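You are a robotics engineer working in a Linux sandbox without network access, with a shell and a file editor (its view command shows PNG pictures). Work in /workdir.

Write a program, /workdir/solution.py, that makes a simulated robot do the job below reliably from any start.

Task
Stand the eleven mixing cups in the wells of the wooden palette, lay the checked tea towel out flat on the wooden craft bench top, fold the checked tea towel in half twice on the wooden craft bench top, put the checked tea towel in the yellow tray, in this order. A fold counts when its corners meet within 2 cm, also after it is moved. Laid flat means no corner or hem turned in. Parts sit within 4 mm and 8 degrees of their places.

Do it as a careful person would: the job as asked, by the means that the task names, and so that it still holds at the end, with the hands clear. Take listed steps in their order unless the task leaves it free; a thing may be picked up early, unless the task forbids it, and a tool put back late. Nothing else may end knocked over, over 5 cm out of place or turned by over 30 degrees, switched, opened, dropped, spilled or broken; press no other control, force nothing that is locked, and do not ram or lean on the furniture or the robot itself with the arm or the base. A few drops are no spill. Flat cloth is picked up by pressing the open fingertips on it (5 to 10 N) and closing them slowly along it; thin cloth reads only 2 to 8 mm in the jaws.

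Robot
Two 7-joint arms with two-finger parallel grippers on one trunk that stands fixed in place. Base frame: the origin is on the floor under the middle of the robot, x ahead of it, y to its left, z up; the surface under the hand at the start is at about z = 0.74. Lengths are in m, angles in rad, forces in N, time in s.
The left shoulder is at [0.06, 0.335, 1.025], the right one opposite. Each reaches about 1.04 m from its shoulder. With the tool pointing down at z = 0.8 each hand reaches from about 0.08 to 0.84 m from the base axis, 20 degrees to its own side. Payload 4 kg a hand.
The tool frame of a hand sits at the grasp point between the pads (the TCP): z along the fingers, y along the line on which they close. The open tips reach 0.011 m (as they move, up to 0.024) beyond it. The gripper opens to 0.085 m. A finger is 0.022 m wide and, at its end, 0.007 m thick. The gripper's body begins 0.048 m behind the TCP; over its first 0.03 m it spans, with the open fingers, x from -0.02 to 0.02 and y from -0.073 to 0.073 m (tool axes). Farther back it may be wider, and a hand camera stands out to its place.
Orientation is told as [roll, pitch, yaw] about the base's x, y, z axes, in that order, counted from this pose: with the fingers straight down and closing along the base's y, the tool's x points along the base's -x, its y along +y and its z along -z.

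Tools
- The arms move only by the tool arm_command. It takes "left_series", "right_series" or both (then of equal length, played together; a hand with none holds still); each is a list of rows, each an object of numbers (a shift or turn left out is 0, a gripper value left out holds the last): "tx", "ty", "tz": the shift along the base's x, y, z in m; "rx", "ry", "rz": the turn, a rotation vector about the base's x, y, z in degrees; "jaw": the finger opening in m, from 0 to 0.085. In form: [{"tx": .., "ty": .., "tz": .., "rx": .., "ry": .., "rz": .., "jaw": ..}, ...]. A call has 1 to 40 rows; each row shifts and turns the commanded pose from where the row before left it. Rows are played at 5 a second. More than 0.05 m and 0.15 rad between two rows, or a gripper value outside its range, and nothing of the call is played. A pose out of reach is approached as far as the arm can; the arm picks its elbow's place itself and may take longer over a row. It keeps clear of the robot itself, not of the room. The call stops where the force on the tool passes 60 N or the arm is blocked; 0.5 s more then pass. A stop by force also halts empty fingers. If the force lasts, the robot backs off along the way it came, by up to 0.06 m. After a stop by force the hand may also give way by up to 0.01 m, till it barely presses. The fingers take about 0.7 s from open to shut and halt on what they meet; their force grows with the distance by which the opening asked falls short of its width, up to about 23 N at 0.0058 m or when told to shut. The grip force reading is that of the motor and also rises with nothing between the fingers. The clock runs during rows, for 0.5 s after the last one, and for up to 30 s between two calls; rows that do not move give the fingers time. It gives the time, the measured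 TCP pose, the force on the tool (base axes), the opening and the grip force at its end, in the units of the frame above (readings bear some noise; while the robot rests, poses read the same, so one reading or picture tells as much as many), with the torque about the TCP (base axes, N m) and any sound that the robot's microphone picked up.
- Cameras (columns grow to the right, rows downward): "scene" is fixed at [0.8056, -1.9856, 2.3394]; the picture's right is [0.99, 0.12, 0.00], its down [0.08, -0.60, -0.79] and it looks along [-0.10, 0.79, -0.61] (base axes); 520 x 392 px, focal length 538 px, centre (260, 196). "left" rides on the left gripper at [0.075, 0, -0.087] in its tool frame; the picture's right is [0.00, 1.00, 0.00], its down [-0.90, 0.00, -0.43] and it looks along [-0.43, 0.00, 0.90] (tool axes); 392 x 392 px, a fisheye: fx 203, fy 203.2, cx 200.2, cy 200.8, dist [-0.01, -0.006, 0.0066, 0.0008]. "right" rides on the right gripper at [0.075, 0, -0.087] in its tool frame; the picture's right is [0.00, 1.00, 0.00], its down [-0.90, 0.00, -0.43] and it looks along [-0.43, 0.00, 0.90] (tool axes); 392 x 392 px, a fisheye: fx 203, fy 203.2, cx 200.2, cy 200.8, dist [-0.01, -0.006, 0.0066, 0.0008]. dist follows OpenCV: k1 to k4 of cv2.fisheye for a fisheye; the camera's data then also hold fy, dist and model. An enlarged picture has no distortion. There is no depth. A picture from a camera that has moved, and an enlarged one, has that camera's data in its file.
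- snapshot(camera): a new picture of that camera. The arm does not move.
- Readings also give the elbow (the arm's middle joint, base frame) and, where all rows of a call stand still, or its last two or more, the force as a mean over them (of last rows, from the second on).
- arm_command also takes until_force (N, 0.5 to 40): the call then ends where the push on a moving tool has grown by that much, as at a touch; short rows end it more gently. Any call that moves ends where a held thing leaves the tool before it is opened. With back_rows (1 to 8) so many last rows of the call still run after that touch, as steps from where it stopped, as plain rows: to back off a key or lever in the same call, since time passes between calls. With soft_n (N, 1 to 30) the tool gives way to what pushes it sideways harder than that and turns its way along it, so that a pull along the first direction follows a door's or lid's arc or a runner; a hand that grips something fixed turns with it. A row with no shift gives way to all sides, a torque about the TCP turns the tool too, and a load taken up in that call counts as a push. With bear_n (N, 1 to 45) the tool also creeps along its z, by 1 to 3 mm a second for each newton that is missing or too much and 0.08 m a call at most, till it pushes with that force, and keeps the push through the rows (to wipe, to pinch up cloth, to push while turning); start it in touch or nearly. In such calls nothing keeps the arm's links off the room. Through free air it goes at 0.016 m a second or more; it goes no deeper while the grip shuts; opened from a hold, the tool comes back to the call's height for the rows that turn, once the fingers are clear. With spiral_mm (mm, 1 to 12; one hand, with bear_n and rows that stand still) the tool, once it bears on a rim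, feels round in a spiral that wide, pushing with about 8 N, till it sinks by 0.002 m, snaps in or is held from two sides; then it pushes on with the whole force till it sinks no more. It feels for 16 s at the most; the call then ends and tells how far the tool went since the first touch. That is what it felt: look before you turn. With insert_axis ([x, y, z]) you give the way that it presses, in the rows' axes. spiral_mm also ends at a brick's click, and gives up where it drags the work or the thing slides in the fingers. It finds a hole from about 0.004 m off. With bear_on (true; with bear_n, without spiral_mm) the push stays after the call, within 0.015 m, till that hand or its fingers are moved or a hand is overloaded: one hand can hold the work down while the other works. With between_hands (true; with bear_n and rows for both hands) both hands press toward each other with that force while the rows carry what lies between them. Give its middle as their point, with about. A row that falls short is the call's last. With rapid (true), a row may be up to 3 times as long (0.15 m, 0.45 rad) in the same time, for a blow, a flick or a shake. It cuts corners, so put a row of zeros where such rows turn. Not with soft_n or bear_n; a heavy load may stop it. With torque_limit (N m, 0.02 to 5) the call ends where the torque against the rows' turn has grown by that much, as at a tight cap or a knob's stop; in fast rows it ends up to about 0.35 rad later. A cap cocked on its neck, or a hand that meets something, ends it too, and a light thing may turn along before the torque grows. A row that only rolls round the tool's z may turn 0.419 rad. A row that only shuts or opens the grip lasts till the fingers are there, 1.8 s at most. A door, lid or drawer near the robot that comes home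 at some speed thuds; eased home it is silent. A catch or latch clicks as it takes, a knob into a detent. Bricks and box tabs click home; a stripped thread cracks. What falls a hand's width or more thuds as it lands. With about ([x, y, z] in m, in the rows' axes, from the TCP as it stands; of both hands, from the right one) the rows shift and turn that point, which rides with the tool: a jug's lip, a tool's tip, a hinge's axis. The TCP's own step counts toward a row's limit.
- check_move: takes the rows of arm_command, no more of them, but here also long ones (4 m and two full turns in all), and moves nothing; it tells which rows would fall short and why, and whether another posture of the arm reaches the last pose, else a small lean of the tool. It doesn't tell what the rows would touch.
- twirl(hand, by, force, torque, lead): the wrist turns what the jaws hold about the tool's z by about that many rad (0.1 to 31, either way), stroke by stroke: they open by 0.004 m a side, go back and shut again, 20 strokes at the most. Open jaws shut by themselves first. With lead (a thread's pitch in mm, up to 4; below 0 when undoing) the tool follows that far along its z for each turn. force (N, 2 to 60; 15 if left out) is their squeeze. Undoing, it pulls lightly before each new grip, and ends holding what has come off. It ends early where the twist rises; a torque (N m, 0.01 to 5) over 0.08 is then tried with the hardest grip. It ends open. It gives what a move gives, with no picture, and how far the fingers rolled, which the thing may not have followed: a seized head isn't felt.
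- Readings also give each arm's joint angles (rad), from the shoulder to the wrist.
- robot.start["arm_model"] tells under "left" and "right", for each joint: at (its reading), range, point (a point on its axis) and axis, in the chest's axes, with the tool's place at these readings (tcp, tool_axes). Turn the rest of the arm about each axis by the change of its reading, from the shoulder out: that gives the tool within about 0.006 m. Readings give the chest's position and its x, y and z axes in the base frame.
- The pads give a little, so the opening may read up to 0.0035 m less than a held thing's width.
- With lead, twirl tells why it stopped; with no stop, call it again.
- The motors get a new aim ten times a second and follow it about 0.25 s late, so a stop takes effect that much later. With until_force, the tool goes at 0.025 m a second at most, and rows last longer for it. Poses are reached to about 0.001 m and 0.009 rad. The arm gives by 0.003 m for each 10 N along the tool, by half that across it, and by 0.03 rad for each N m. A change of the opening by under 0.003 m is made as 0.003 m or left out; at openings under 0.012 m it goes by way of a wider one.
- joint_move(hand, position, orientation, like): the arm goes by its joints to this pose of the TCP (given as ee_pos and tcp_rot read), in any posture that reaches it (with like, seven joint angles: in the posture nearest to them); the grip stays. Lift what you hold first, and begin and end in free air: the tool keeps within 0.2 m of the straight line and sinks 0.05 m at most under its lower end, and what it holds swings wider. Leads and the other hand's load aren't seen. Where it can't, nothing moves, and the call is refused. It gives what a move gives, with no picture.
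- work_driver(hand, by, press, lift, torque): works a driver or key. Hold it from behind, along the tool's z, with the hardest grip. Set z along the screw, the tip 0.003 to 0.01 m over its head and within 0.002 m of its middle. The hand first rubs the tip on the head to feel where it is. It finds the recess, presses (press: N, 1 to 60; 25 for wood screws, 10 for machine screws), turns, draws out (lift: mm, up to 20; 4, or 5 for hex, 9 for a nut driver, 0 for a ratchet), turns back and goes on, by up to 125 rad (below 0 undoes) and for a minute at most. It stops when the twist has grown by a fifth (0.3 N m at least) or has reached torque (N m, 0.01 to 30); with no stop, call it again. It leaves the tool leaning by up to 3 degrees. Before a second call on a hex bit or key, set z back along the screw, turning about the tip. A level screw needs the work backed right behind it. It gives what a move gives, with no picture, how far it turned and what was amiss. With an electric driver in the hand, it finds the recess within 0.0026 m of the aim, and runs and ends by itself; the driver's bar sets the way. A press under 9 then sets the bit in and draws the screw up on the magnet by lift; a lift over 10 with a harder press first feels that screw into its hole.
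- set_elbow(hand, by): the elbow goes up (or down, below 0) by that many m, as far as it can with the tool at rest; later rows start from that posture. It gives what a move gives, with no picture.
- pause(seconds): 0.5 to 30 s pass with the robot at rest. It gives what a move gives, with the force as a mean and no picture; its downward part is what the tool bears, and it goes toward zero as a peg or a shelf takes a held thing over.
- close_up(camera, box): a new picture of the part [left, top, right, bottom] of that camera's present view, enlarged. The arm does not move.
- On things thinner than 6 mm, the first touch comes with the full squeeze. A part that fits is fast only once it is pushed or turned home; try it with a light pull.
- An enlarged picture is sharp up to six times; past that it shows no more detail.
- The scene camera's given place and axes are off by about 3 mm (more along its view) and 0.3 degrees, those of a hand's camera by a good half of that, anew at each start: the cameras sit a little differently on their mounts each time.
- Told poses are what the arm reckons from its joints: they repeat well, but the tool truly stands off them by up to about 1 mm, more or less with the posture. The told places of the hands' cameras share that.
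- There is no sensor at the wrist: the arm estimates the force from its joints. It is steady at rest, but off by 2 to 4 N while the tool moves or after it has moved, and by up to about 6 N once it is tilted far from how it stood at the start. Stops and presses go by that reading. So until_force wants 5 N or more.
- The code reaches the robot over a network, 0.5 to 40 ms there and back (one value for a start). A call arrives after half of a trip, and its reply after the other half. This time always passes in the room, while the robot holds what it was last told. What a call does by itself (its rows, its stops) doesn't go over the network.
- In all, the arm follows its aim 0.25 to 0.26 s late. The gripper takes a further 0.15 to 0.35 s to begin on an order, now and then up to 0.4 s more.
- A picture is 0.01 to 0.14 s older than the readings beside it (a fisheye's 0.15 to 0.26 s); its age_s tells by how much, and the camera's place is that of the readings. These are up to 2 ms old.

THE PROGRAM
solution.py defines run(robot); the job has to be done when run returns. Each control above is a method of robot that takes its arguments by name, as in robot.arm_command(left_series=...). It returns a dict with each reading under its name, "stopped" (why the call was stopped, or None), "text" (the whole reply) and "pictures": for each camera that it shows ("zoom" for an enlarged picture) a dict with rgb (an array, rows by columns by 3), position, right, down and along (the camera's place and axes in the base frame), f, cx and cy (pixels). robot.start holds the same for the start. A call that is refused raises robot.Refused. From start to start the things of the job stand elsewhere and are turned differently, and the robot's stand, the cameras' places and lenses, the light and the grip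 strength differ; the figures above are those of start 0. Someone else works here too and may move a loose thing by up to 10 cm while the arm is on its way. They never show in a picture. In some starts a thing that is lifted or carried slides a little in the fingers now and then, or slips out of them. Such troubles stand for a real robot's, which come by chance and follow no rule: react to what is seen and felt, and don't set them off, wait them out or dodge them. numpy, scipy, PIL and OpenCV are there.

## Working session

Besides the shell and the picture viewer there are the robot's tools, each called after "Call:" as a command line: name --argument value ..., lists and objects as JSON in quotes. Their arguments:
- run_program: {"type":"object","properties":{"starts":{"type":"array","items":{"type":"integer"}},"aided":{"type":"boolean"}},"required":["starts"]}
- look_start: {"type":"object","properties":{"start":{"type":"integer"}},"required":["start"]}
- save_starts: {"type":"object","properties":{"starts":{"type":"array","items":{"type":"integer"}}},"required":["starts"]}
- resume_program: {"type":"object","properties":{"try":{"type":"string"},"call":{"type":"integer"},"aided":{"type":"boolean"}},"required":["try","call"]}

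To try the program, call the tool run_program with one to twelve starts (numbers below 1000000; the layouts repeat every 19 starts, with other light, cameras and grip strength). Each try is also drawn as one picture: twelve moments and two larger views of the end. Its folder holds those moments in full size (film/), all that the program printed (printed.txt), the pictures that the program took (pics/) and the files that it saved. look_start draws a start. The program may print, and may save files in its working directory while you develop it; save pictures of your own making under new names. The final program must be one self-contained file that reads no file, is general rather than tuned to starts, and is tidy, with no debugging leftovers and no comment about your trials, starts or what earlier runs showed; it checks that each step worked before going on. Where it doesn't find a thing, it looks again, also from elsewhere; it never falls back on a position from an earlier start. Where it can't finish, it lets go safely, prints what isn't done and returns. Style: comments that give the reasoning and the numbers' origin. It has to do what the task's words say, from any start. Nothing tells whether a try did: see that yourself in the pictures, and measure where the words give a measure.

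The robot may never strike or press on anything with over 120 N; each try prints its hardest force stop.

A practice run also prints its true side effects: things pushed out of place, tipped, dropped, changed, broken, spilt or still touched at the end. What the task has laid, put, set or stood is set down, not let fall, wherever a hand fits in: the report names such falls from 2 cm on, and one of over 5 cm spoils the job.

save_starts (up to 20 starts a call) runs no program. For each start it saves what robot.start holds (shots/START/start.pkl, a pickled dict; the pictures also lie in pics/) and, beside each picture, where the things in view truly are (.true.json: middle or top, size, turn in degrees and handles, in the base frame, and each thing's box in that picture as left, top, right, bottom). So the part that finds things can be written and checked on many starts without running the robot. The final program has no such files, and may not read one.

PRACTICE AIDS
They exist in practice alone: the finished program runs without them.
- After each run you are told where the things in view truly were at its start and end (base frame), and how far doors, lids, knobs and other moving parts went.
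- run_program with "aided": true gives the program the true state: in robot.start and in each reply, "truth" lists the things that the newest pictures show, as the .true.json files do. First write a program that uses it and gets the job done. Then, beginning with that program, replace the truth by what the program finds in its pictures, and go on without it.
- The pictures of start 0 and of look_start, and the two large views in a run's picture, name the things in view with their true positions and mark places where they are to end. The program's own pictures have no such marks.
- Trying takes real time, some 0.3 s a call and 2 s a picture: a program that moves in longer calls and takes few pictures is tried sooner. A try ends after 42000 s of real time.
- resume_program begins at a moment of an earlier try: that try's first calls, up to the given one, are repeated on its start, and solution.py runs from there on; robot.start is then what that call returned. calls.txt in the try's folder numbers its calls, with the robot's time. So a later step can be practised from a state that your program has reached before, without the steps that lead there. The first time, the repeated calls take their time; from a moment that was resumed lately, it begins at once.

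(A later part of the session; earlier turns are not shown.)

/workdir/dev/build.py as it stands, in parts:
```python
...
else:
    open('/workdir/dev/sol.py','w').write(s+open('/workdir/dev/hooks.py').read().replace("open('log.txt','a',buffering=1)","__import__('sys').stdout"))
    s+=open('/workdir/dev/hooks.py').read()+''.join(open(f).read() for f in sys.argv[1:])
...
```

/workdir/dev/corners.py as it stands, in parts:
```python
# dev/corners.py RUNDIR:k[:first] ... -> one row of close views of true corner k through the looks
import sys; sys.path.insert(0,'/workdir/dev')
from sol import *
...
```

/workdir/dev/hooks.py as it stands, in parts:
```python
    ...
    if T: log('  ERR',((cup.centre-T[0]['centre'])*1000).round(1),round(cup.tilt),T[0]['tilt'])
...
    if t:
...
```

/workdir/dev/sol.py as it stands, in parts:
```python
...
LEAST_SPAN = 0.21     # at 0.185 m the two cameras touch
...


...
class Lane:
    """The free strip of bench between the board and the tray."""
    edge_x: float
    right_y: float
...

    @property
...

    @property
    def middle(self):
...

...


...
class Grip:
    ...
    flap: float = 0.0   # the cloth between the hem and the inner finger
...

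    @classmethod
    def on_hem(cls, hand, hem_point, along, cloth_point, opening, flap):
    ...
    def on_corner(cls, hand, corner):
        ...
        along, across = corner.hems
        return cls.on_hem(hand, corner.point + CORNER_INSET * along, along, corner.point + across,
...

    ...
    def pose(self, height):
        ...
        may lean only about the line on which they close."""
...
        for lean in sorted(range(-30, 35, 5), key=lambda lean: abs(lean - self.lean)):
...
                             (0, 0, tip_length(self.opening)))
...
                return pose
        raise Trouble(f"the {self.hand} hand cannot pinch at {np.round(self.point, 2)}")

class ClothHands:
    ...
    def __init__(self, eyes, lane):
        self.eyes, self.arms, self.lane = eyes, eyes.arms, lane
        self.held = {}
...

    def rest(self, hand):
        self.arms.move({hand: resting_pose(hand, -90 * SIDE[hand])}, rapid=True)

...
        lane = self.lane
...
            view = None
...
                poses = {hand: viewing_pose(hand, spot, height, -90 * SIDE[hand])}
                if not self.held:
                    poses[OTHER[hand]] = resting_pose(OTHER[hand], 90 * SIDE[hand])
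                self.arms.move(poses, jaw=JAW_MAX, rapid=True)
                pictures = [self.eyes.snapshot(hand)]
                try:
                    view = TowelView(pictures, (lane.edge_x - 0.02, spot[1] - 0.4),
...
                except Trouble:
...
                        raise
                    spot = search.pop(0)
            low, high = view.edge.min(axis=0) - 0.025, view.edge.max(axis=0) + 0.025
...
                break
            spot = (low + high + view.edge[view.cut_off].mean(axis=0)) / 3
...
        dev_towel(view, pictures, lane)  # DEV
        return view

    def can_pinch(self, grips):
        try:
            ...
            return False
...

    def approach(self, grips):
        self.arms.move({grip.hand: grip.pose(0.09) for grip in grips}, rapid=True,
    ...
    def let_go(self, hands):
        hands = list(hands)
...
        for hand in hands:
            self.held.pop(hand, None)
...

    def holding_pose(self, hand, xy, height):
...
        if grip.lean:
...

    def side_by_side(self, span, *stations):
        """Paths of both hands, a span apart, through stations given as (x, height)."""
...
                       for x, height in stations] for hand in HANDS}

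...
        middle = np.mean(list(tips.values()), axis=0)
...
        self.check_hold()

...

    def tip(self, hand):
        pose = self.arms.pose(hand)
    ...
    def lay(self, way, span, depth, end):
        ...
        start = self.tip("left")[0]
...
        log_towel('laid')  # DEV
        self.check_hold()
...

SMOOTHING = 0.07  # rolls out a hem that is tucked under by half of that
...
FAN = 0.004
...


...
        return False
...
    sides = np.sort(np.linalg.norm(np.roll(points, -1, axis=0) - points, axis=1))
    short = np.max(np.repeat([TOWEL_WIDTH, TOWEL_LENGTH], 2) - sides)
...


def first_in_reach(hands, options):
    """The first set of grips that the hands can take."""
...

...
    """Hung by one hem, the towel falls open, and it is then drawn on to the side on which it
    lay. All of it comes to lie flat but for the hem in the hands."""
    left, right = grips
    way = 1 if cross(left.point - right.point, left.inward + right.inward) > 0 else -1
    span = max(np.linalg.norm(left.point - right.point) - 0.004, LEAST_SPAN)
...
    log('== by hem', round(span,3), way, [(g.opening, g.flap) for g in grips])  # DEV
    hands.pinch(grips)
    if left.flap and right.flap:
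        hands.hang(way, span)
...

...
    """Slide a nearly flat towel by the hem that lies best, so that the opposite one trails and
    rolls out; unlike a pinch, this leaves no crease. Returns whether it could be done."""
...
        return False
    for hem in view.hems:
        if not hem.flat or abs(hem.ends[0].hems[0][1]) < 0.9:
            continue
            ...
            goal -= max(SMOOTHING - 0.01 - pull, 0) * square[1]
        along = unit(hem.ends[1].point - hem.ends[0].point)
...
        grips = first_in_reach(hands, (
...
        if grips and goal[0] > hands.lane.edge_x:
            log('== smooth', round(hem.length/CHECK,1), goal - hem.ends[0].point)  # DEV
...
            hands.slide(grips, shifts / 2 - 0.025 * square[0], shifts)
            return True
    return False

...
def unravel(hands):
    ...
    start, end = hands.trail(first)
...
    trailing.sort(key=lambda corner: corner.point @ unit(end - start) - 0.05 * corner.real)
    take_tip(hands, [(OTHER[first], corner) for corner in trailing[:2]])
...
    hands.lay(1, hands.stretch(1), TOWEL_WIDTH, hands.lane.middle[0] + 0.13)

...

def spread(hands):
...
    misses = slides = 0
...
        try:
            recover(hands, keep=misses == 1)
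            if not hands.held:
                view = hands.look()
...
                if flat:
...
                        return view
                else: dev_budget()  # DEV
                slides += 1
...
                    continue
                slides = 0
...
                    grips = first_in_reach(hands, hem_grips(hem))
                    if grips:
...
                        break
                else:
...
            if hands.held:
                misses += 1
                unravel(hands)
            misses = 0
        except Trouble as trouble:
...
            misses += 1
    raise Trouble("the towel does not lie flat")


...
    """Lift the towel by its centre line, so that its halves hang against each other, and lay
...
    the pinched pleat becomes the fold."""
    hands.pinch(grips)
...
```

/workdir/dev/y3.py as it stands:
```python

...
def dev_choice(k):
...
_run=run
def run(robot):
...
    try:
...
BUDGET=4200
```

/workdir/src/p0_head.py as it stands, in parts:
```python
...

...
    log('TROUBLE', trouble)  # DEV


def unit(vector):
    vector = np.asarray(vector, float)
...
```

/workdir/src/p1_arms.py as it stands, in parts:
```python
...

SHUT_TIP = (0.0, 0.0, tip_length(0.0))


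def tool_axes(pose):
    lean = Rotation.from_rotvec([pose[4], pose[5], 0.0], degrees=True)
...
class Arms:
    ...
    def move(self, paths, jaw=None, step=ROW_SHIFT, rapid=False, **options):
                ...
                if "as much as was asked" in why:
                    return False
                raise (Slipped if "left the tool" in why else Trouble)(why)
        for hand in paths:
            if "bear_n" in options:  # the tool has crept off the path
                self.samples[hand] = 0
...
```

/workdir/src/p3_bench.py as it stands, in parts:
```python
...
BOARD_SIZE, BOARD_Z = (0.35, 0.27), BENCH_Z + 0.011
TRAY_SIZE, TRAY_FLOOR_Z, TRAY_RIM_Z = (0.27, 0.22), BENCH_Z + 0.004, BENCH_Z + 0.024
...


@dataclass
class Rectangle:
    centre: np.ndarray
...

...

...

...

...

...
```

View /workdir/view/m.jpg

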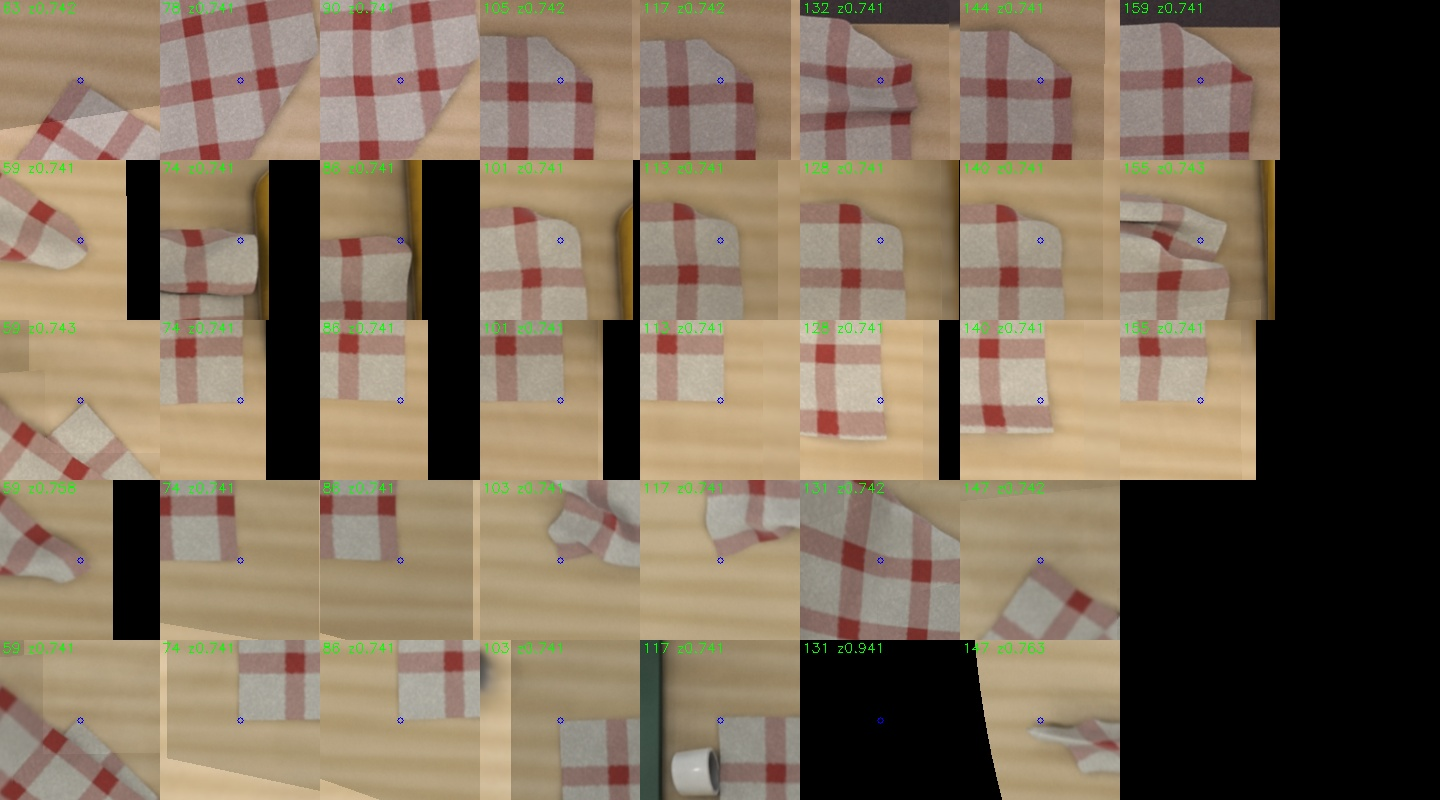

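```bash
cd /workdir && for s in 39 81 185 225; do echo -n "$s: "; grep -E "VARIANT lay" runs/012_start$s/log.txt | awk '{print $NF}' | tr '\n' ' '; done; echo; cat > /tmp/e.py <<'EOF'
import sys; sys.path.insert(0,'/workdir/dev')
from ed import sub
sub('p3',('def slide_tray',None),'''def follow_tray(eyes, tray):
    """Where the tray is now, from as much of it as the left hand sees from where it stands:
    somebody may have moved it while the arm was on its way."""
    view = TopView([eyes.snapshot("left")], tray.centre - 0.3, tray.centre + 0.3, TRAY_RIM_Z, 0.003)
    uncovered = view.seen & (view.yellowness > WOOD_COLOUR[1] - 0.05)
    xy, yellow = view.xy[uncovered], view.yellowness[uncovered] > TRAY_YELLOWNESS
    before = np.array([*tray.centre, tray.angle])

    def agreement(fit):
        inside = np.clip(0.5 - Rectangle(fit[:2], fit[2], TRAY_SIZE).outside(xy) / 0.01, 0, 1)
        # What the picture does not decide stays as it was.
        return -np.abs(inside - yellow).sum() - np.abs(fit - before) @ [1000, 1000, 2]

    fit = climb(agreement, before, [0.03, 0.03, 5])
    log('follow tray', fit - before)  # DEV
    return Rectangle(fit[:2], fit[2], TRAY_SIZE) if np.linalg.norm(fit[:2] - tray.centre) > 0.012 else tray


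def slide_tray(eyes, tray, goal):
    """Take the tray by the middle of its right-hand wall, slide its centre to `goal` and
    return where it is then seen."""
    arms = eyes.arms
    for _ in range(5):
        if np.linalg.norm(tray.centre - goal) < 0.012:
            return tray
        heading = wrap(tray.angle, period=90)
        half = tray.size[1 if abs(wrap(heading - tray.angle, period=180)) < 45 else 0] / 2
        wall = tray.centre - (half - 0.002) * direction(heading + 90)  # the wall is 3 mm thick
        grip = tool_pose(at_height(wall, TRAY_FLOOR_Z + 0.009), heading, offset=SHUT_TIP)
        arms.move({"left": shifted(grip, z=0.07)}, jaw=0.024, rapid=True)
        if follow_tray(eyes, tray) is tray:
            arms.move({"left": shifted(grip, z=0.02)})
            if arms.move({"left": grip}, until_force=10):
                arms.set_jaws(["left"], 0, 0, 0)
                if 0.001 < arms.opening("left") < 0.006:
                    arms.shift(["left"], *(goal - tray.centre), step=0.02)
                arms.set_jaws(["left"], 0.02)
        arms.shift(["left"], z=0.07)
        tray, _ = find_tray(eyes, goal)
    raise Trouble("the tray did not slide to where it should")
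''',
('def tray_mask','def find_rectangle'),'''def tray_mask(view):
    yellow = view.seen & (view.yellowness > TRAY_YELLOWNESS) & (view.redness < 0.4)
    return ndimage.binary_fill_holes(largest_part(opened(yellow, 2)))


''',
'''BENCH_Z + 0.004, BENCH_Z + 0.024
''','''BENCH_Z + 0.004, BENCH_Z + 0.024
TRAY_YELLOWNESS = 0.55  # the tray's is above 0.65, the woods' below 0.45 even in the shade
''',
'''    def outside(self, xy):''','''    @property
    def leftward(self):
        """Its axis that is nearest to the base's y, and its length along that."""
        side = np.argmax(np.abs(self.axes[:, 1]))
        return self.axes[side] * np.sign(self.axes[side, 1]), self.size[side]

    def outside(self, xy):''')
sub('p1','''def tool_axes(pose):''','''SHUT_TIP = (0.0, 0.0, tip_length(0.0))


def tool_axes(pose):''')
sub('p6',
'''        if not corner.real:
            corner.point''','''        # The pattern fits a corner whose very tip is turned in, but the outline stops short.
        corner.misfit += 15 * max(np.linalg.norm(self.edge - corner.point, axis=1).min() - 0.005, 0)
        if not corner.real:
            corner.point''',
'''            if end.real and self.is_bare(end.point - [[0.005, 0.01], [0.03, 0.01]] @ end.hems):
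''','''            beside, within = [[-0.005, -0.01], [-0.03, -0.01]], [[-0.006, 0.006]]
            if end.real and self.is_bare(end.point + beside @ end.hems) \\
                    and not self.is_bare(end.point + within @ end.hems):
''',
'''            return hem.length + CHECK * (hem.flat + 2 * whole)
''','''            return hem.length + CHECK * (hem.flat + 2 * whole - hem.flat * (hem.ends[0].misfit + end.misfit))
''',
'''    def is_bare(self, points):''','''    def hem_middle(self, first, second):
        """The middle of the hem between two corners, by the pattern: a wrinkle displaces it."""
        better, other = sorted((first, second), key=lambda corner: corner.misfit)
        guess = replace(better.facing(other.point), point=(first.point + second.point) / 2)
        u, v = (grid.ravel() for grid in np.mgrid[-0.04:0.04:0.003, 0.004:0.07:0.003])
        match = self.match_pattern(guess, u, v, v)  # half a hem is a whole number of checks
        log('  middle', match.point - guess.point, match.misfit)  # DEV
        return match.point if match.real else guess.point

    @cached_property
    def box(self):
        return Rectangle.around(self.edge)

    @cached_property
    def outer_corners(self):
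        """The corners nearest to those of the box: near right, far right, far left, near left."""
        points = sorted(self.box.corners, key=lambda point: bearing(point - self.box.centre))
        return [min(self.corners, key=lambda corner, point=point: np.linalg.norm(corner.point - point))
                for point in points]

    @property
    def share(self):
        """How much of the towel's area it covers."""
        return self.area(self.cloth) / (TOWEL_LENGTH * TOWEL_WIDTH)

    def is_bare(self, points):''',
'''        return sorted(found, key=lambda corner: corner.misfit)
''','''        if not found:
            raise Trouble("no tip of the towel shows")
        return sorted(found, key=lambda corner: corner.misfit)
''',
'CLOTH_Z = BENCH_Z + 0.002\n','LAYER = 0.002\nCLOTH_Z = BENCH_Z + LAYER\n')
sub('p7',
'''SHUT_TIP = (0.0, 0.0, tip_length(0.0))
''','''HEM_FLAP = 0.049      # from the hem to the inner finger; the outer one is just on the cloth
''',
('''    """The free strip of bench''','''    @property
    def middle'''),'''    """The free strip of bench between the board and the tray."""
    edge_x: float
    right_y: float
    tray: Rectangle

    @property
    def left_y(self):
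        return self.tray.corners[:, 1].min()

''',
('    def track(self, span):','''

@dataclass
class Grip'''),'''    def has_room(self, point):
        """Whether a finger can come down here, on the bench or in the tray."""
        in_lane = self.right_y + 0.01 < point[1] < self.left_y + 0.1 and point[0] > self.edge_x + 0.008
        from_tray = self.tray.outside(point)
        return from_tray < -0.018 or (in_lane and from_tray > 0.015)
''',
('    heading: float = None','    @classmethod\n    def on_hem'),'''    heading: float = None  # if the hand is to keep it; else it turns to face the other hand
    lean: int = 0       # towards the heading, as far as the reach allows
    step: float = 0.0   # how much higher the inner finger stands than the outer one
    travel: tuple = (0.0, 0.0)  # how far it is to slide, for which it needs reach too

''',
'''        return cls.on_hem(hand, corner.point + CORNER_INSET * along, along, corner.point + across, PLEAT_OPENING, DEV['flap'])''',
'''        return cls.on_hem(hand, corner.point + CORNER_INSET * along, along, corner.point + across,
                          PLEAT_OPENING, HEM_FLAP)''',
('''        if self.step:
            return tool_pose''','''        raise Trouble(f"the {self.hand} hand cannot pinch'''),'''        heading = self.headings()[0]
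        slope = np.degrees(self.step / (self.opening + FINGER_THICKNESS)) * self.inward
        for lean in sorted(range(-30, 35, 5), key=lambda lean: abs(lean - self.lean)):
            z = BENCH_Z + height + self.step / 2 + FINGER_WIDTH / 2 * abs(direction(lean)[1])
            swing = lean * direction(heading) + slope
            pose = tool_pose(at_height(self.point, z), heading, np.linalg.norm(swing), bearing(swing),
                             (0, 0, tip_length(self.opening)))
            if in_reach(self.hand, pose) and in_reach(self.hand, shifted(pose, *self.travel)):
                return pose
''',
'''        self.held = {}

''','''        self.held = {}
        self.track = lane.middle[1]  # the y between the hands while they hold the towel spread

''',
('    def look(self, hand','    def can_pinch'),'''    def look(self, spot=None, height=0.43, z=CLOTH_Z):
        """A sharp top view of the whole towel, which is searched for if it is not at the spot.
        The right camera is the calibrated one, but only the left one gets over the tray."""
        lane = self.lane
        search = [lane.middle, lane.tray.centre, lane.middle - [0, 0.3], lane.middle + [0.2, 0]]
        spot = search.pop(0) if spot is None else spot
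        for centred in (False, True):
            view = None
            while view is None:
                hand = "left" if spot[1] > lane.left_y - 0.05 else "right"
                hand = OTHER[hand] if hand in self.held else hand
                poses = {hand: viewing_pose(hand, spot, height, -90 * SIDE[hand])}
                if not self.held:
                    poses[OTHER[hand]] = resting_pose(OTHER[hand], 90 * SIDE[hand])
                self.arms.move(poses, jaw=JAW_MAX, rapid=True)
                pictures = [self.eyes.snapshot(hand)]
                try:
                    view = TowelView(pictures, (lane.edge_x - 0.02, spot[1] - 0.4),
                                     (1.0, spot[1] + 0.4), lane.edge_x)
                except Trouble:
                    if self.held or not search:
                        raise
                    spot = search.pop(0)
            low, high = view.edge.min(axis=0) - 0.025, view.edge.max(axis=0) + 0.025
            if self.held or centred or not view.cut_off.any():
                break
            spot = (low + high + view.edge[view.cut_off].mean(axis=0)) / 3
        pictures += self.eyes.tiles(hand, low, high, z)
        view = TowelView(pictures, low, high, lane.edge_x, z)
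        dev_towel(view, pictures, lane)  # DEV
        return view

''',
('''        x, y = np.vstack([grip.fingers()''','''    def approach'''),'''        fingers = np.vstack([grip.fingers() for grip in grips])
        return all(map(self.lane.has_room, fingers)) and self.arms.can_move(paths)

''',
('    def holding_pose','    def tip(self'),'''    def holding_pose(self, hand, xy, height):
        grip, point = self.held[hand], at_height(xy, BENCH_Z + height)
        if grip.lean:
            return tool_pose(point, grip.headings()[1], grip.lean, offset=SHUT_TIP)
        return reaching_pose(hand, point, grip.headings()[1], SHUT_TIP)

    def side_by_side(self, span, *stations):
        """Paths of both hands, a span apart, through stations given as (x, height)."""
        return {hand: [self.holding_pose(hand, (x, self.track + SIDE[hand] * span / 2), height)
                       for x, height in stations] for hand in HANDS}

    def carry(self, *stations):
        """Take the middle between the holding hands through stations given as (point, height)."""
        tips = {hand: self.tip(hand)[:2] for hand in self.held}
        middle = np.mean(list(tips.values()), axis=0)
        self.arms.move({hand: [self.holding_pose(hand, point + tip - middle, height)
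                               for point, height in stations] for hand, tip in tips.items()}, step=0.02)
        log('  tips', [self.tip(h) for h in self.held], [self.arms.opening(h) for h in self.held]); log_towel('carried')  # DEV
        self.check_hold()

    def lay_layers(self, start, end, hanging, floor=0.0):
        """Lay down layers that hang this low, while the hands go from `start` to `end`. The way
        sets out shallow, so that the hems are brushed backwards as they touch and do not buckle."""
        way = unit(end - start)
        self.carry((start, floor + hanging + 0.035), (start + 0.02 * way, floor + hanging + 0.006),
                   (start + 0.08 * way, floor + hanging - 0.025),
                   (end - 0.02 * way, floor + 0.028), (end, floor + 0.013))
        self.let_go(self.held)

''',
'''        self.arms.set_jaws(hands, 0.06)
''','''        self.arms.set_jaws(hands, 0.055)
''',
('''        var = dev_choice('lay')''','''        log_towel('laid')'''),'''        # At last the hands come back a little, so that the pleat does not tip over the hem.
        self.arms.move(self.side_by_side(span, (start, depth - 0.02), (end + way * 0.02, 0.028),
                                         (end + way * 0.01, 0.012), (end - way * 0.008, 0.004)), step=0.03)
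''')
sub('p8',
('def flat_corners','def first_in_reach'),'''def lies_flat(view, slack=0.01):
    """Whether all of the towel shows, each corner has its pattern and each hem its full length."""
    if view.share < 0.97:
        return False
    points = np.array([corner.point for corner in view.outer_corners])
    sides = np.sort(np.linalg.norm(np.roll(points, -1, axis=0) - points, axis=1))
    short = np.max(np.repeat([TOWEL_WIDTH, TOWEL_LENGTH], 2) - sides)
    log('sides', view.share, sides, [round(corner.misfit, 2) for corner in view.outer_corners])  # DEV
    return short < slack and max(corner.misfit for corner in view.outer_corners) < 25 * slack


''',
('def lay_by_hem','    hands.pinch(grips)\n    if left.flap'),'''def lay_by_hem(hands, hem, grips):
    """Hung by one hem, the towel falls open, and it is then drawn on to the side on which it
    lay. All of it comes to lie flat but for the hem in the hands."""
    left, right = grips
    way = 1 if cross(left.point - right.point, left.inward + right.inward) > 0 else -1
    span = max(np.linalg.norm(left.point - right.point) - 0.004, LEAST_SPAN)
    # Where the hands hold only a part of the hem, the rest needs room beyond its second end.
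    rest_side = np.sign((hem.ends[1].point - hem.ends[0].point) @ (left.point - right.point))
    hands.track = hands.lane.place(TOWEL_WIDTH)[1] - rest_side * hem.flat * (TOWEL_LENGTH - hem.length) / 3
    log('== by hem', round(span,3), way, [(g.opening, g.flap) for g in grips])  # DEV
''',
('''    if view.area(view.cloth) < 0.62''','''    for hem in view.hems:
        if not hem.flat'''),'''    if view.share < 0.62:
        return False
''',
'def smooth(hands, view):','def smooth(hands, view, flat):',
('''        grips = first_in_reach(hands, hem_grips(hem))
        if grips and goal''','''    return False


def take_tip'''),'''        along = unit(hem.ends[1].point - hem.ends[0].point)
        turn = np.transpose([along, unit(across - across @ along * along)]) @ square
        grips = first_in_reach(hands, (
            [replace(grip, travel=goal + (grip.point - hem.ends[0].point) @ turn - grip.point)
             for grip in grips] for grips in hem_grips(hem)))
        if grips and goal[0] > hands.lane.edge_x:
            log('== smooth', round(hem.length/CHECK,1), goal - hem.ends[0].point)  # DEV
            shifts = np.array([grip.travel for grip in grips])
            hands.slide(grips, shifts / 2 - 0.025 * square[0], shifts)
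            return True
''',
'''    trailing = hands.look(OTHER[first], start + 0.35 * (end - start), 0.33).corners''',
'''    trailing = hands.look(start + 0.35 * (end - start), 0.33).corners''',
'''    hands.lay(1, hands.stretch(1)''','''    hands.track = hands.lane.middle[1]
    hands.lay(1, hands.stretch(1)''',
('def spread(hands):',None),'''def spread(hands):
    """Get the towel flat and into its place, and return the view of it."""
    misses = slides = 0
    for attempt in range(45):
        try:
            recover(hands, keep=misses == 1)
            if not hands.held:
                view = hands.look()
                # The very tip of a corner may keep a crease that no laying takes out.
                flat = lies_flat(view, 0.01 if attempt < 16 else 0.018)
                if flat:
                    depth = sum(view.box.size) - view.box.leftward[1]
                    if np.linalg.norm(view.centre - hands.lane.place(depth)) < 0.03 or slides > 2:
                        return view
                else: dev_budget()  # DEV
                slides += 1
                if (flat or slides <= 1 + (view.share > 0.97)) and smooth(hands, view, flat):
                    continue
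                slides = 0
                for hem in view.hems[misses % 3:]:
                    grips = first_in_reach(hands, hem_grips(hem))
                    if grips:
                        lay_by_hem(hands, hem, grips)
                        break
                else:
                    take_heap(hands, view, misses % 3)
            if hands.held:
                misses += 1
                unravel(hands)
            misses = 0
        except Trouble as trouble:
            report(trouble)
            misses += 1
    raise Trouble("the towel does not lie flat")


def fold(hands, grips, half, way, advance):
    """Lift the towel by its centre line, so that its halves hang against each other, and lay
    them down together, with the fold `advance` further along the way. No hem is touched, and
    the pinched pleat becomes the fold."""
    hands.pinch(grips)
    line = np.mean([grip.point for grip in grips], axis=0)
    hanging = half - 0.4 * grips[0].opening
    end = line + advance * way
    start = end - (hanging + FOLD_DRAG) * way
    hands.carry((line, hanging + 0.035), (start, hanging + 0.035))
    scene_shot(hands.arms, at_height(start, BENCH_Z + half / 2), 0.18); hand_shot(hands.arms, grips[0].hand, 'held', (70, 60, 330, 320))  # DEV
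    hands.lay_layers(start, end, hanging)
    return end - half / 2 * way


def check_fold(view, size):
    """Folded evenly, the towel fills a rectangle of this size. Layers that miss each other by
    2 cm make it 1 cm larger if they lie in line, and widen the box round it if they lie askew."""
    spread_out = np.sqrt(12 * np.linalg.eigvalsh(np.cov(view.xy[view.cloth].T)))  # a rectangle's sides
    body, box = spread_out - sorted(size), np.sort(view.box.size) - sorted(size)
    dev_gap(view, body, box)  # DEV
    if np.abs(body).max() > 0.016 or box.max() > 0.028:
        raise Trouble("the corners of a fold do not meet")


def fold_once(hands, view):
    """With both hands, about the centre line that runs from left to right."""
    near_right, far_right, far_left, near_left = view.outer_corners
    left, right = view.hem_middle(near_left, far_left), view.hem_middle(near_right, far_right)
    along = unit(left - right)
    way = direction(bearing(along) - 90)
    breadth, depth = (TOWEL_LENGTH, TOWEL_WIDTH)[::1 if np.linalg.norm(left - right) > 7 * CHECK else -1]
    log('== fold 1', breadth)  # DEV
    grips = [Grip(hand, middle + 0.05 * facing - FAN * way, facing, np.zeros(2), PLEAT_OPENING,
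                  heading=bearing(facing))
             for hand, middle, facing in (("left", left, -along), ("right", right, along))]
    view = hands.look(fold(hands, grips, depth / 2, way, 0.05), z=CLOTH_Z + LAYER)
    check_fold(view, (breadth, depth / 2))
    return view


def fold_again(hands, view):
    """With one hand, since the strip is too narrow for two. A wide pinch with the corners of
    the fingertips, that is with the hand leaning, takes hold of both layers."""
    near_right, _, _, near_left = view.outer_corners
    way, length = view.box.leftward
    across = direction(bearing(way) - 90)
    half, width = np.array([TOWEL_LENGTH, TOWEL_WIDTH])[::1 if length > 7 * CHECK else -1] / 2
    middle = view.hem_middle(near_right, near_left) + width / 2 * across - 1.4 * FAN * way
    log('== fold 2', middle - view.box.centre)  # DEV
    grip = Grip("right", middle, across, np.zeros(2), dev_choice('w2'), heading=bearing(across), lean=25)
    view = hands.look(fold(hands, [grip], half, way, 0.06), 0.35, CLOTH_Z + 3 * LAYER)
    check_fold(view, PACKET_SIZE)
    return view


def put_in_tray(hands, view):
    """Hang the folded towel by its last fold, so that its layers hang alike, and lay it in the
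    tray with its open end trailing. The outer finger comes down on the bench beside the fold
    and scoops up all four layers, where a pinch from above would take only the top one."""
    lane, (along, extent) = hands.lane, view.box.leftward
    side = view.box.size.index(extent)
    log('== carry')  # DEV
    grip = Grip.on_hem("left", view.box.centre + along * extent / 2, direction(bearing(along) - 90),
                       view.centre, *dev_choice('size3'))
    grip.heading, grip.step = bearing(along) - 90, 4 * LAYER
    grip.lean = dev_choice('lean3')  # DEV
    hands.rest("right")
    hands.pinch([grip])
    hanging, floor = PACKET_SIZE[side] - 0.35 * grip.flap, TRAY_FLOOR_Z - BENCH_Z
    hands.carry((hands.tip("left")[:2] - hanging / 2 * along, hanging + 0.045))
    for _ in range(3):
        tray = lane.tray
        grip.heading = wrap(bearing(tray.axes[side]) - 90, period=180)
        way = direction(grip.heading + 90)
        start = tray.centre - (TRAY_SIZE[side] / 2 + 0.005) * way
        hands.carry((start, hanging + 0.045))
        lane.tray = follow_tray(hands.eyes, tray)
        if lane.tray is tray:
            break
    scene_shot(hands.arms, hands.tip('left') - [0, 0, 0.08], 0.18); hand_shot(hands.arms, 'left', 'held', (70, 60, 330, 320))  # DEV
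    hands.lay_layers(start, tray.centre + (PACKET_SIZE[side] / 2 - 0.018) * way, hanging, floor)


def check_in_tray(hands):
    tray = hands.lane.tray
    view = hands.look(tray.centre, 0.35, TRAY_FLOOR_Z + 4 * LAYER)
    log('in tray by', tray.outside(view.edge).max())  # DEV
    check_fold(view, PACKET_SIZE)
    if tray.outside(view.edge).max() > 0:
        raise Trouble("the towel hangs out of the tray")
''',
'''SMOOTHING = 0.07  # rolls out a hem that is tucked under by half of that
''','''SMOOTHING = 0.07  # rolls out a hem that is tucked under by half of that
FOLD_DRAG = 0.06  # how much further the hands go than the hanging halves are long
# Laid from an upright hand, the layers fan out like the pages of a bent book, and the upper
# half ends 8 mm longer than the lower one. A fold line half that far off centre evens it out.
FAN = 0.004
PACKET_SIZE = (TOWEL_LENGTH / 2, TOWEL_WIDTH / 2)
''')
open('/workdir/src/p9_run.py','w').write('''# ----------------------------------------------------------------------------------------
# The job
# ----------------------------------------------------------------------------------------

LANE_WIDTH = TOWEL_LENGTH + 0.12  # at first there may be as little as 0.26 m


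class TowelJob:
    """The tray is slid aside to make room for the flat towel, and put back afterwards."""

    def __init__(self, eyes, board, edge_x):
        self.eyes = eyes
        eyes.arms.move({"right": resting_pose("right", 90)}, rapid=True)
        tray, _ = find_tray(eyes)
        self.lane = Lane(edge_x, board.corners[:, 1].max(), tray)
        self.hands = ClothHands(eyes, self.lane)
        self.tray_home = tray.centre
        self.tray_aside = tray.centre + [0, max(self.lane.right_y + LANE_WIDTH - self.lane.left_y, 0)]

    def move_tray(self, goal):
        recover(self.hands, keep=False)
        self.hands.rest("right")
        tray, _ = find_tray(self.eyes, self.lane.tray.centre)
        self.lane.tray = slide_tray(self.eyes, tray, goal)

    def do(self, done):
        """A fold that is amiss cannot be mended: the towel is then spread afresh."""
        hands = self.hands
        for _ in range(6):
            try:
                done.difference_update(STEPS[1:])
                self.move_tray(self.tray_aside)
                view = spread(hands)
                log('FLAT')  # DEV
                done.add(STEPS[1])
                view = fold_again(hands, fold_once(hands, view))
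                done.add(STEPS[2])
                put_in_tray(hands, view)
                check_in_tray(hands)
                self.move_tray(self.tray_home)
                check_in_tray(hands)
                done.add(STEPS[3])
                return
            except Trouble as trouble:
                report(trouble)
        done.discard(STEPS[2])
        self.move_tray(self.tray_home)


STEPS = ("stand the cups in the wells", "lay the towel out flat", "fold the towel twice",
         "put the towel in the tray")


def run(robot):
    eyes = Eyes(Arms(robot))
    done = set()
    try:
        for hand in reversed(HANDS):
            eyes.arms.go_home(hand)
            eyes.balance(hand)
        eyes.arms.move({"left": resting_pose("left")}, rapid=True)
        cups = CupJob(eyes)
        cups.do()
        dev_cups_result(eyes, cups)  # DEV
        done.add(STEPS[0])
        towel = TowelJob(eyes, cups.board, cups.edge_x)
        DEV['towel'] = towel  # DEV
        towel.do(done)
        towel.hands.rest("left")
        done.discard(STEPS[0])
        cups.do()  # the swinging towel may have brushed one
        dev_cups_result(eyes, cups)  # DEV
        done.add(STEPS[0])
    except Trouble as trouble:
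        print(f"Stopping, because {trouble}.")
        log('STOP', trouble)  # DEV
    for step in STEPS:
        print(f"{'Done' if step in done else 'NOT done'}: {step}.")
''')
sub('p0','''def unit(vector):''','''def report(trouble):
    print(f"Trying again, because {trouble}.")
    log('TROUBLE', trouble)  # DEV


def unit(vector):''')
sub('p5','''                print(f"Looking again, because {trouble}")
                log('TROUBLE', trouble)  # DEV
''','''                report(trouble)
''')
open('/workdir/dev/y3.py','w').write('''
OPT=dict(w2=[0.07,0.07,0.06],size3=[(0.055,0.048),(0.045,0.037)],lean3=[0,20])
def dev_choice(k):
    o=OPT[k]; n=DEV[k]=DEV.get(k,-1)+1; i=START//19+n
    v=o[dict(w2=i,size3=i//2,lean3=i)[k]%len(o)]; log('  VARIANT',k,v); return v
_run=run
def run(robot):
    import traceback
    DEV['budget']=BUDGET
    try:
        _run(robot); log('JOB END')
        while _time.time()-_T0<BUDGET-1200: DEV['towel'].do(set())
    except OutOfTime: log('END budget')
    except Exception: log('CRASH',traceback.format_exc()); raise
BUDGET=4200
''')
s=open('/workdir/dev/hooks.py').read()
s+='''def dev_gap(view,body,box):
    t=true_thing('tea towel'); g=None
    if t:
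        C=np.array(t['own_corners']); D=np.linalg.norm(C[:,None]-C,axis=-1)*1000; g=np.sort(D[np.triu_indices(4,1)]).round()[[0,1] if view.share>0.4 else [0,2,5]]
    log('RESULT',g,'share',round(view.share,3),'body',(body*1000).round(),'box',(box*1000).round())
def dev_cups_result(eyes,cups):
    if not DEV['truth']: return log('CUPS done')
    eyes.snapshot('right'); tp=true_thing('palette')
    W=well_centres(Rectangle(np.array(tp['centre'][:2]),tp['yaw'],PALETTE_SIZE) if tp else cups.palette); T=true_cups()
    log('CUPS',len(T),bool(tp),max(np.linalg.norm(t['centre'][:2]-W,axis=1).min() for t in T),sorted({t['centre'][2] for t in T}),max(t['tilt'] for t in T))
'''
open('/workdir/dev/hooks.py','w').write(s)
EOF
rm -rf /tmp/src_bak; cp -r src /tmp/src_bak; python3 /tmp/e.py && python3 dev/build.py dev/y3.py; cat dev/mock.py
```

```text
39: 0 0 0 81: 0 0 0 185: 2 0 225: 0 2 
# smoke test: python3 dev/mock.py START [flat|heap]  (runs /workdir/solution.py on a crude kinematic mock)
import sys,os,pickle,numpy as np,cv2,shutil
from scipy.spatial.transform import Rotation as Rot
sys.path[:0]=['/workdir','/workdir/dev']; import kin,json
S=int(sys.argv[1]); MODE=sys.argv[2] if len(sys.argv)>2 else 'heap'
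d=f'/tmp/mock_start{S}'; shutil.rmtree(d,ignore_errors=True); os.makedirs(d); os.chdir(d)
import solution as so
T=kin.layout(S%19); B=np.array(T['cup board']['centre'][:2]); R0=np.diag([-1.,1,-1])
class Robot:
    class Refused(Exception): pass
    def __init__(s):
        s.start=pickle.load(open(f'/workdir/shots/{S%19}/start.pkl','rb')); s.t=0; s.lays=0
        s.p={h:np.array(s.start[h+'_ee_pos']) for h in so.HANDS}; s.R={h:R0.copy() for h in so.HANDS}; s.w={h:0.085 for h in so.HANDS}; s.held={h:None for h in so.HANDS}
        s.tray=so.Rectangle(np.array(T['towel tray']['top'][:2]),T['towel tray']['yaw']+90,(0.27,0.22))
        s.cups=[dict(t,centre=np.array(t['centre'])) for t in json.load(open(f'/workdir/shots/{S%19}/pics/000_scene.true.json'))['things'] if 'mixing' in t['name']]
        s.stage=0
    def towel(s):
        m=np.array([max(B[0]-0.16,0.38)+0.1434,B[1]+0.39]); L,W=0.3904,0.2928
        return [so.Rectangle(m-[0,0.15],40,(0.16,0.13)),so.Rectangle(m,40,(0.25,0.2)),so.Rectangle(m,0,(L,W)),so.Rectangle(m,92,(L,W)),so.Rectangle(m-[W/4,0],92,(L,W/2)),so.Rectangle(m-[W/4,L/4],92,(L/2,W/2)),so.Rectangle(s.tray.centre,s.tray.angle,(L/2,W/2))][min(s.stage,6)]
    def truth(s): return [dict(c,centre=c['centre'].tolist()) for c in s.cups]+[dict(name='wooden palette',centre=[B[0]+0.09,B[1],0.758],yaw=-90),dict(name='tea towel',own_corners=so.at_height(s.towel().corners,0.741).round(3).tolist(),lies_open=1,top_z=0.74)]
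    def read(s):
        r=dict(t=s.t,stopped=None,text='',pictures={})
        for h in so.HANDS: r.update({h+'_ee_pos':s.p[h].tolist(),h+'_tcp_rot':Rot.from_matrix(s.R[h]@R0.T).as_euler('xyz').tolist(),h+'_gripper_width':s.w[h],h+'_wrist_force':[0,0,0]})
        return r
    def pause(s,seconds): assert 0.5<=seconds<=30; s.t+=seconds; return s.read()
    def check_move(s,**k): json.dumps(k); return dict(stopped=None)
    def joint_move(s,hand,position,orientation,like=None): s.p[hand]=np.array(position); s.R[hand]=Rot.from_euler('xyz',orientation).as_matrix()@R0; s.t+=7; return s.read()
    def arm_command(s,**k):
        json.dumps(k); m=3 if k.get('rapid') else 1; n={len(v) for q,v in k.items() if 'series' in q}; assert len(n)==1 and 1<=max(n)<=40; s.t+=0.5+0.2*max(n); rel=False
        for h in so.HANDS:
            for r in k.get(h+'_series',[]):
                dp=np.array([r.get(q,0) for q in('tx','ty','tz')]); dr=np.radians([r.get(q,0) for q in('rx','ry','rz')])
                assert np.linalg.norm(dp)<=0.05*m and np.linalg.norm(dr)<=0.15*m,r
                s.p[h]=s.p[h]+dp; s.R[h]=Rot.from_rotvec(dr).as_matrix()@s.R[h]; g=s.p[h]+s.R[h][:,2]*0.016
                if s.held[h]=='tray': s.tray.centre=s.tray.centre+dp[:2]
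                elif isinstance(s.held[h],dict): s.held[h]['centre']=g-[0,0,0.005]
                if 'jaw' in r:
                    assert 0<=r['jaw']<=0.085
                    c=min(s.cups,key=lambda c:np.linalg.norm(c['centre']-g))
                    if s.held[h] is None:
                        s.w[h]=r['jaw']
                        if r['jaw']<0.033 and np.linalg.norm(c['centre']-g)<0.012: s.held[h]=c; s.w[h]=0.033
                        elif r['jaw']<0.002 and g[2]<0.77: s.held[h]='tray' if abs(s.tray.outside(g))<0.01 else 'cloth'; s.w[h]=0.003
                    elif r['jaw']>s.w[h]:
                        if isinstance(s.held[h],dict): s.held[h]['tilt']=0
                        s.stage=max(s.stage,3*(MODE=='flat' and s.held[h]=='tray')); rel|=s.held[h]=='cloth'; s.held[h]=None; s.w[h]=r['jaw']
        s.stage+=rel
        return s.read()
    def render(s,h,xy,**cam):
        A=s.R[h]@np.array([[0,1,0],[-0.903,0,-0.43],[-0.43,0,0.903]]).T; e=s.p[h]+s.R[h]@[0.075,0,-0.087]; D=xy@A.T
        at=lambda z: e[:2]+D[...,:2]*((z-e[2])/np.minimum(D[...,2],-1e-6))[...,None]
        im=np.zeros(D.shape)+[70,68,75]; P=at(0.74); im[(P[...,0]>B[0]-0.21)&(P[...,1]<B[1]+1.02)]=[200,175,132]
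        im[so.Rectangle(B,0,(0.35,0.27)).outside(at(0.751))<0]=[70,100,82]; im[s.tray.outside(at(0.764))<0]=[200,160,30]
        tw=s.towel(); P=at(0.742); U=(P-tw.corners[0])@tw.axes.T; m=tw.outside(P)<0; im[m]=np.array([[185,180,170],[175,144,136],[140,60,57]])[((U%0.0488)<0.0145).sum(-1)][m]
        pal=so.Rectangle(B+[0.09,0],90,(0.21,0.148)); P=at(0.765); im[pal.outside(P)<0]=[215,165,105]
        for w in so.well_centres(pal): im[np.linalg.norm(P-w,axis=-1)<0.017]=[160,120,75]
        for c in s.cups:
            if c['centre'][2]+0.03<e[2]: r=np.linalg.norm(at(c['centre'][2]+0.013)-c['centre'][:2],axis=-1); im[r<0.017]=[205,200,192]; im[r<0.0147]=[140,136,130]
        im=cv2.GaussianBlur(im,(0,0),0.7)+np.random.normal(0,1,im.shape)
        return dict(cam,rgb=np.uint8(im),position=e,right=A[:,0],down=A[:,1],along=A[:,2])
    def snapshot(s,camera):
        u,v=np.meshgrid((np.arange(392)-200)/203,(np.arange(392)-200)/203); r=np.hypot(u,v)+1e-9
        return dict(stopped=None,truth=s.truth(),pictures={camera:s.render(camera,np.dstack([u/r*np.sin(r),v/r*np.sin(r),np.cos(r)]),f=203,fy=203,cx=200,cy=200,dist=[0,0,0,0],model='fisheye')})
    def close_up(s,camera,box):
        camera=camera.replace('scene','left'); json.dumps(box); q=(np.array([[box[i],box[j]] for i in(0,2) for j in(1,3)])-200)/203; r=np.linalg.norm(q,axis=1)[:,None]; q=q/r*np.tan(np.minimum(r,1.2))
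        f=392/np.ptp(q,axis=0).max(); cx,cy=196-f*(q.max(0)+q.min(0))/2; u,v=np.meshgrid((np.arange(392)-cx)/f,(np.arange(392)-cy)/f)
        return dict(stopped=None,truth=s.truth(),pictures={'zoom':s.render(camera,np.dstack([u,v,u*0+1]),f=f,cx=cx,cy=cy)})
r=Robot(); so.run(r); print('mock time',r.t); os.system(f'cut -c1-170 log.txt | tail -n {os.environ.get("N",25)}')
```

```bash
cd /workdir && python3 - <<'EOF'
import sys; sys.path.insert(0,'/workdir/dev')
from ed import sub
sub('p7',('''        # At last the hands come back''',None),'''        var = dev_choice('lay')  # DEV
        last = [(end - way * 0.03, 0.025), (end, 0.009)] if var == 0 else [(end + way * 0.02, 0.028), (end + way * 0.01, 0.012), (end - way * 0.008, 0.004)]
        self.arms.move(self.side_by_side(span, (start, depth - 0.02), *last), step=0.03)
        log_towel('laid')  # DEV
        self.check_hold()
        if var == 3:
            rows = [{"tz": -0.0001}] * 4 + [{"jaw": w, "tx": way * 0.004} for w in (0.012, 0.02, 0.028, 0.036, 0.044, 0.052)] + [{"tx": way * 0.004}] * 2
            self.arms.call("arm_command", left_series=rows, right_series=rows, bear_n=5)
            for hand in HANDS: self.arms.resync(hand)
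        self.let_go(HANDS)
''')
sub('dev/y3.py',"lean3=[0,20])","lean3=[0,20],lay=[0,2,3])","lean3=i)[k]","lean3=i,lay=RNG.integers(3))[k]")
sub('dev/mock.py',"            if c['centre'][2]+0.03<e[2]: r=","""            for hh in np.linspace(0,0.026,9): im[np.linalg.norm(at(c['centre'][2]-0.013+hh)-c['centre'][:2],axis=-1)<0.015+hh/13]=[120,125,118]
            if c['centre'][2]+0.03<e[2]: r=""","[70,68,75]","[60,58,62]","[200,175,132]","[190,170,140]","[70,100,82]","[70,92,84]","[215,165,105]","[205,170,130]","[160,120,75]","[150,120,88]")
EOF
python3 dev/build.py dev/y3.py && sed -i 's/^BUDGET=4200/BUDGET=1100/' solution.py && time N=400 timeout 570 python3 dev/mock.py 10 2>&1 | grep -v -E "fit|ERR|TRUE|holds|inserted|take|look|VARIANT|tips|seated" | cut -c1-150 | tail -70
```

```text
[3 8s 1r] cast right [0.0094 0.0103]
[6 15s 2r] cast left [0.0093 0.0099]
[10 17s 3r] green board Rectangle(centre=array([ 0.5587, -0.48  ]), angle=0.0, size=(0.3465, 0.267))
[13 19s 3r] green board Rectangle(centre=array([ 0.5603, -0.48  ]), angle=0.0, size=(0.345, 0.267))
[20 21s 8r] wells 11 [  0.65    -0.48   -90.0029   0.9999] 0.9196
[27 24s 12r] wells 11 [  0.65    -0.48   -89.9971   1.    ] 0.9202
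[27 24s 12r] mount error [0. 0. 0.]
[30 26s 13r] green board Rectangle(centre=array([ 0.5595, -0.48  ]), angle=0.0, size=(0.3465, 0.267))
[47 30s 33r] survey 11 0
[194 154s 83r] green board Rectangle(centre=array([ 0.5595, -0.48  ]), angle=0.0, size=(0.3465, 0.267))
[208 156s 106r] survey 11 11
[209 156s 107r] CUPS 11 True 0.0 [0.7690832691319598] 0
[213 160s 108r] yellow tray Rectangle(centre=array([0.548 , 0.1727]), angle=6.009006023406982, size=(0.27236361694335937, 0.2221934356689453))
[216 161s 109r] yellow tray Rectangle(centre=array([0.548 , 0.1729]), angle=6.155167579650879, size=(0.2719818420410156, 0.22193380737304688))
[220 163s 110r] yellow tray Rectangle(centre=array([0.5481, 0.1729]), angle=6.009006977081299, size=(0.2720495300292969, 0.22180085754394532))
[223 165s 111r] follow tray [0. 0. 0.]
[232 173s 112r] yellow tray Rectangle(centre=array([0.5478, 0.2893]), angle=6.088527679443359, size=(0.2721759948730469, 0.22176197814941406))
[239 175s 118r] == unravel
[244 184s 118r] pinched [('left', array([ 0.6074, -0.2346]), 0.003, array([0, 0, 0]), 0.766490609071842)]
[245 185s 118r]   lifted [0.003]
[258 204s 123r] pinched [('right', array([ 0.6074, -0.2346]), 0.003, array([0, 0, 0]), 0.7639367514640186)]
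[259 205s 124r]   lifted [0.003]
[261 211s 124r]   stretched 0.488 [0 0 0] [0 0 0]
[273 223s 129r] == by hem 0.21 -1 [(0.04, 0.049), (0.04, 0.049)]
[276 230s 129r] pinched [('left', array([0.5789, 0.0255]), 0.003, array([0, 0, 0]), 0.7666415568635496), ('right', array([ 0.4159, -0.1071]), 0.003, a
[277 231s 129r]   lifted [0.003, 0.003]
[289 247s 134r] sides 0.997 [0.2904 0.2934 0.3857 0.3858] [0.36, 0.05, 0.04, 0.36]
[290 247s 134r] == by hem 0.255 1 [(0.04, 0.049), (0.04, 0.049)]
[293 254s 134r] pinched [('left', array([0.7102, 0.0398]), 0.003, array([0, 0, 0]), 0.7666415568635496), ('right', array([ 0.7093, -0.2193]), 0.003, a
[294 255s 134r]   lifted [0.003, 0.003]
[305 268s 139r] sides 1.007 [0.2936 0.2938 0.3913 0.3915] [0.05, 0.06, 0.05, 0.05]
[305 268s 139r] FLAT
[305 268s 139r]   middle [ 0.0003 -0.001 ] 0.035
[305 268s 139r]   middle [0.0001 0.0005] 0.0391
[305 268s 139r] == fold 1 0.3904
[308 274s 139r] pinched [('left', array([0.5344, 0.0545]), 0.003, array([0, 0, 0]), 0.7666415568635496), ('right', array([ 0.5446, -0.2352]), 0.003, a
[309 275s 139r]   lifted [0.003, 0.003]
[322 287s 147r] RESULT [146. 147.] share 0.501 body [ 0. -1.] box [ 1. -0.]
[322 287s 147r]   middle [ 0.0009 -0.0001] 0.0344
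[322 287s 147r] == fold 2 [ 0.0009 -0.0057]
[325 295s 147r] pinched [('right', array([ 0.4713, -0.0956]), 0.003, array([0, 0, 0]), 0.7630571464454088)]
[326 296s 147r]   lifted [0.003]
[339 308s 153r] RESULT [146. 195. 244.] share 0.244 body [-2. -3.] box [-1. -2.]
[339 308s 153r] == carry
[343 317s 154r] pinched [('left', array([ 0.4675, -0.1106]), 0.003, array([0, 0, 0]), 0.7677701835803604)]
[344 318s 154r]   lifted [0.003]
[348 327s 155r] follow tray [ 0.0003  0.0002 -0.1094]
[360 335s 161r] in tray by -0.0397
[360 335s 161r] RESULT [146. 195. 244.] share 0.23 body [-6. -8.] box [-6. -8.]
[364 338s 162r] yellow tray Rectangle(centre=array([0.5479, 0.2892]), angle=6.044092178344727, size=(0.2720089111328125, 0.22176622009277344))
[367 339s 163r] follow tray [0. 0. 0.]
[376 347s 164r] yellow tray Rectangle(centre=array([0.5478, 0.173 ]), angle=6.115503787994385, size=(0.2720856018066406, 0.22190850830078124))
[383 349s 169r] in tray by -0.0397
[383 349s 169r] RESULT [147. 195. 245.] share 0.23 body [-6. -8.] box [-6. -8.]
[387 353s 170r] green board Rectangle(centre=array([ 0.5595, -0.48  ]), angle=0.0, size=(0.3465, 0.267))
[401 355s 190r] survey 11 11
[402 355s 191r] CUPS 11 True 0.0 [0.7690832691319598] 0
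[402 355s 191r] JOB END
Done: stand the cups in the wells.
Done: lay the towel out flat.
Done: fold the towel twice.
Done: put the towel in the tray.
mock time 354.9999999999998
real	3m12.131s
user	3m11.480s
sys	0m0.742s
```

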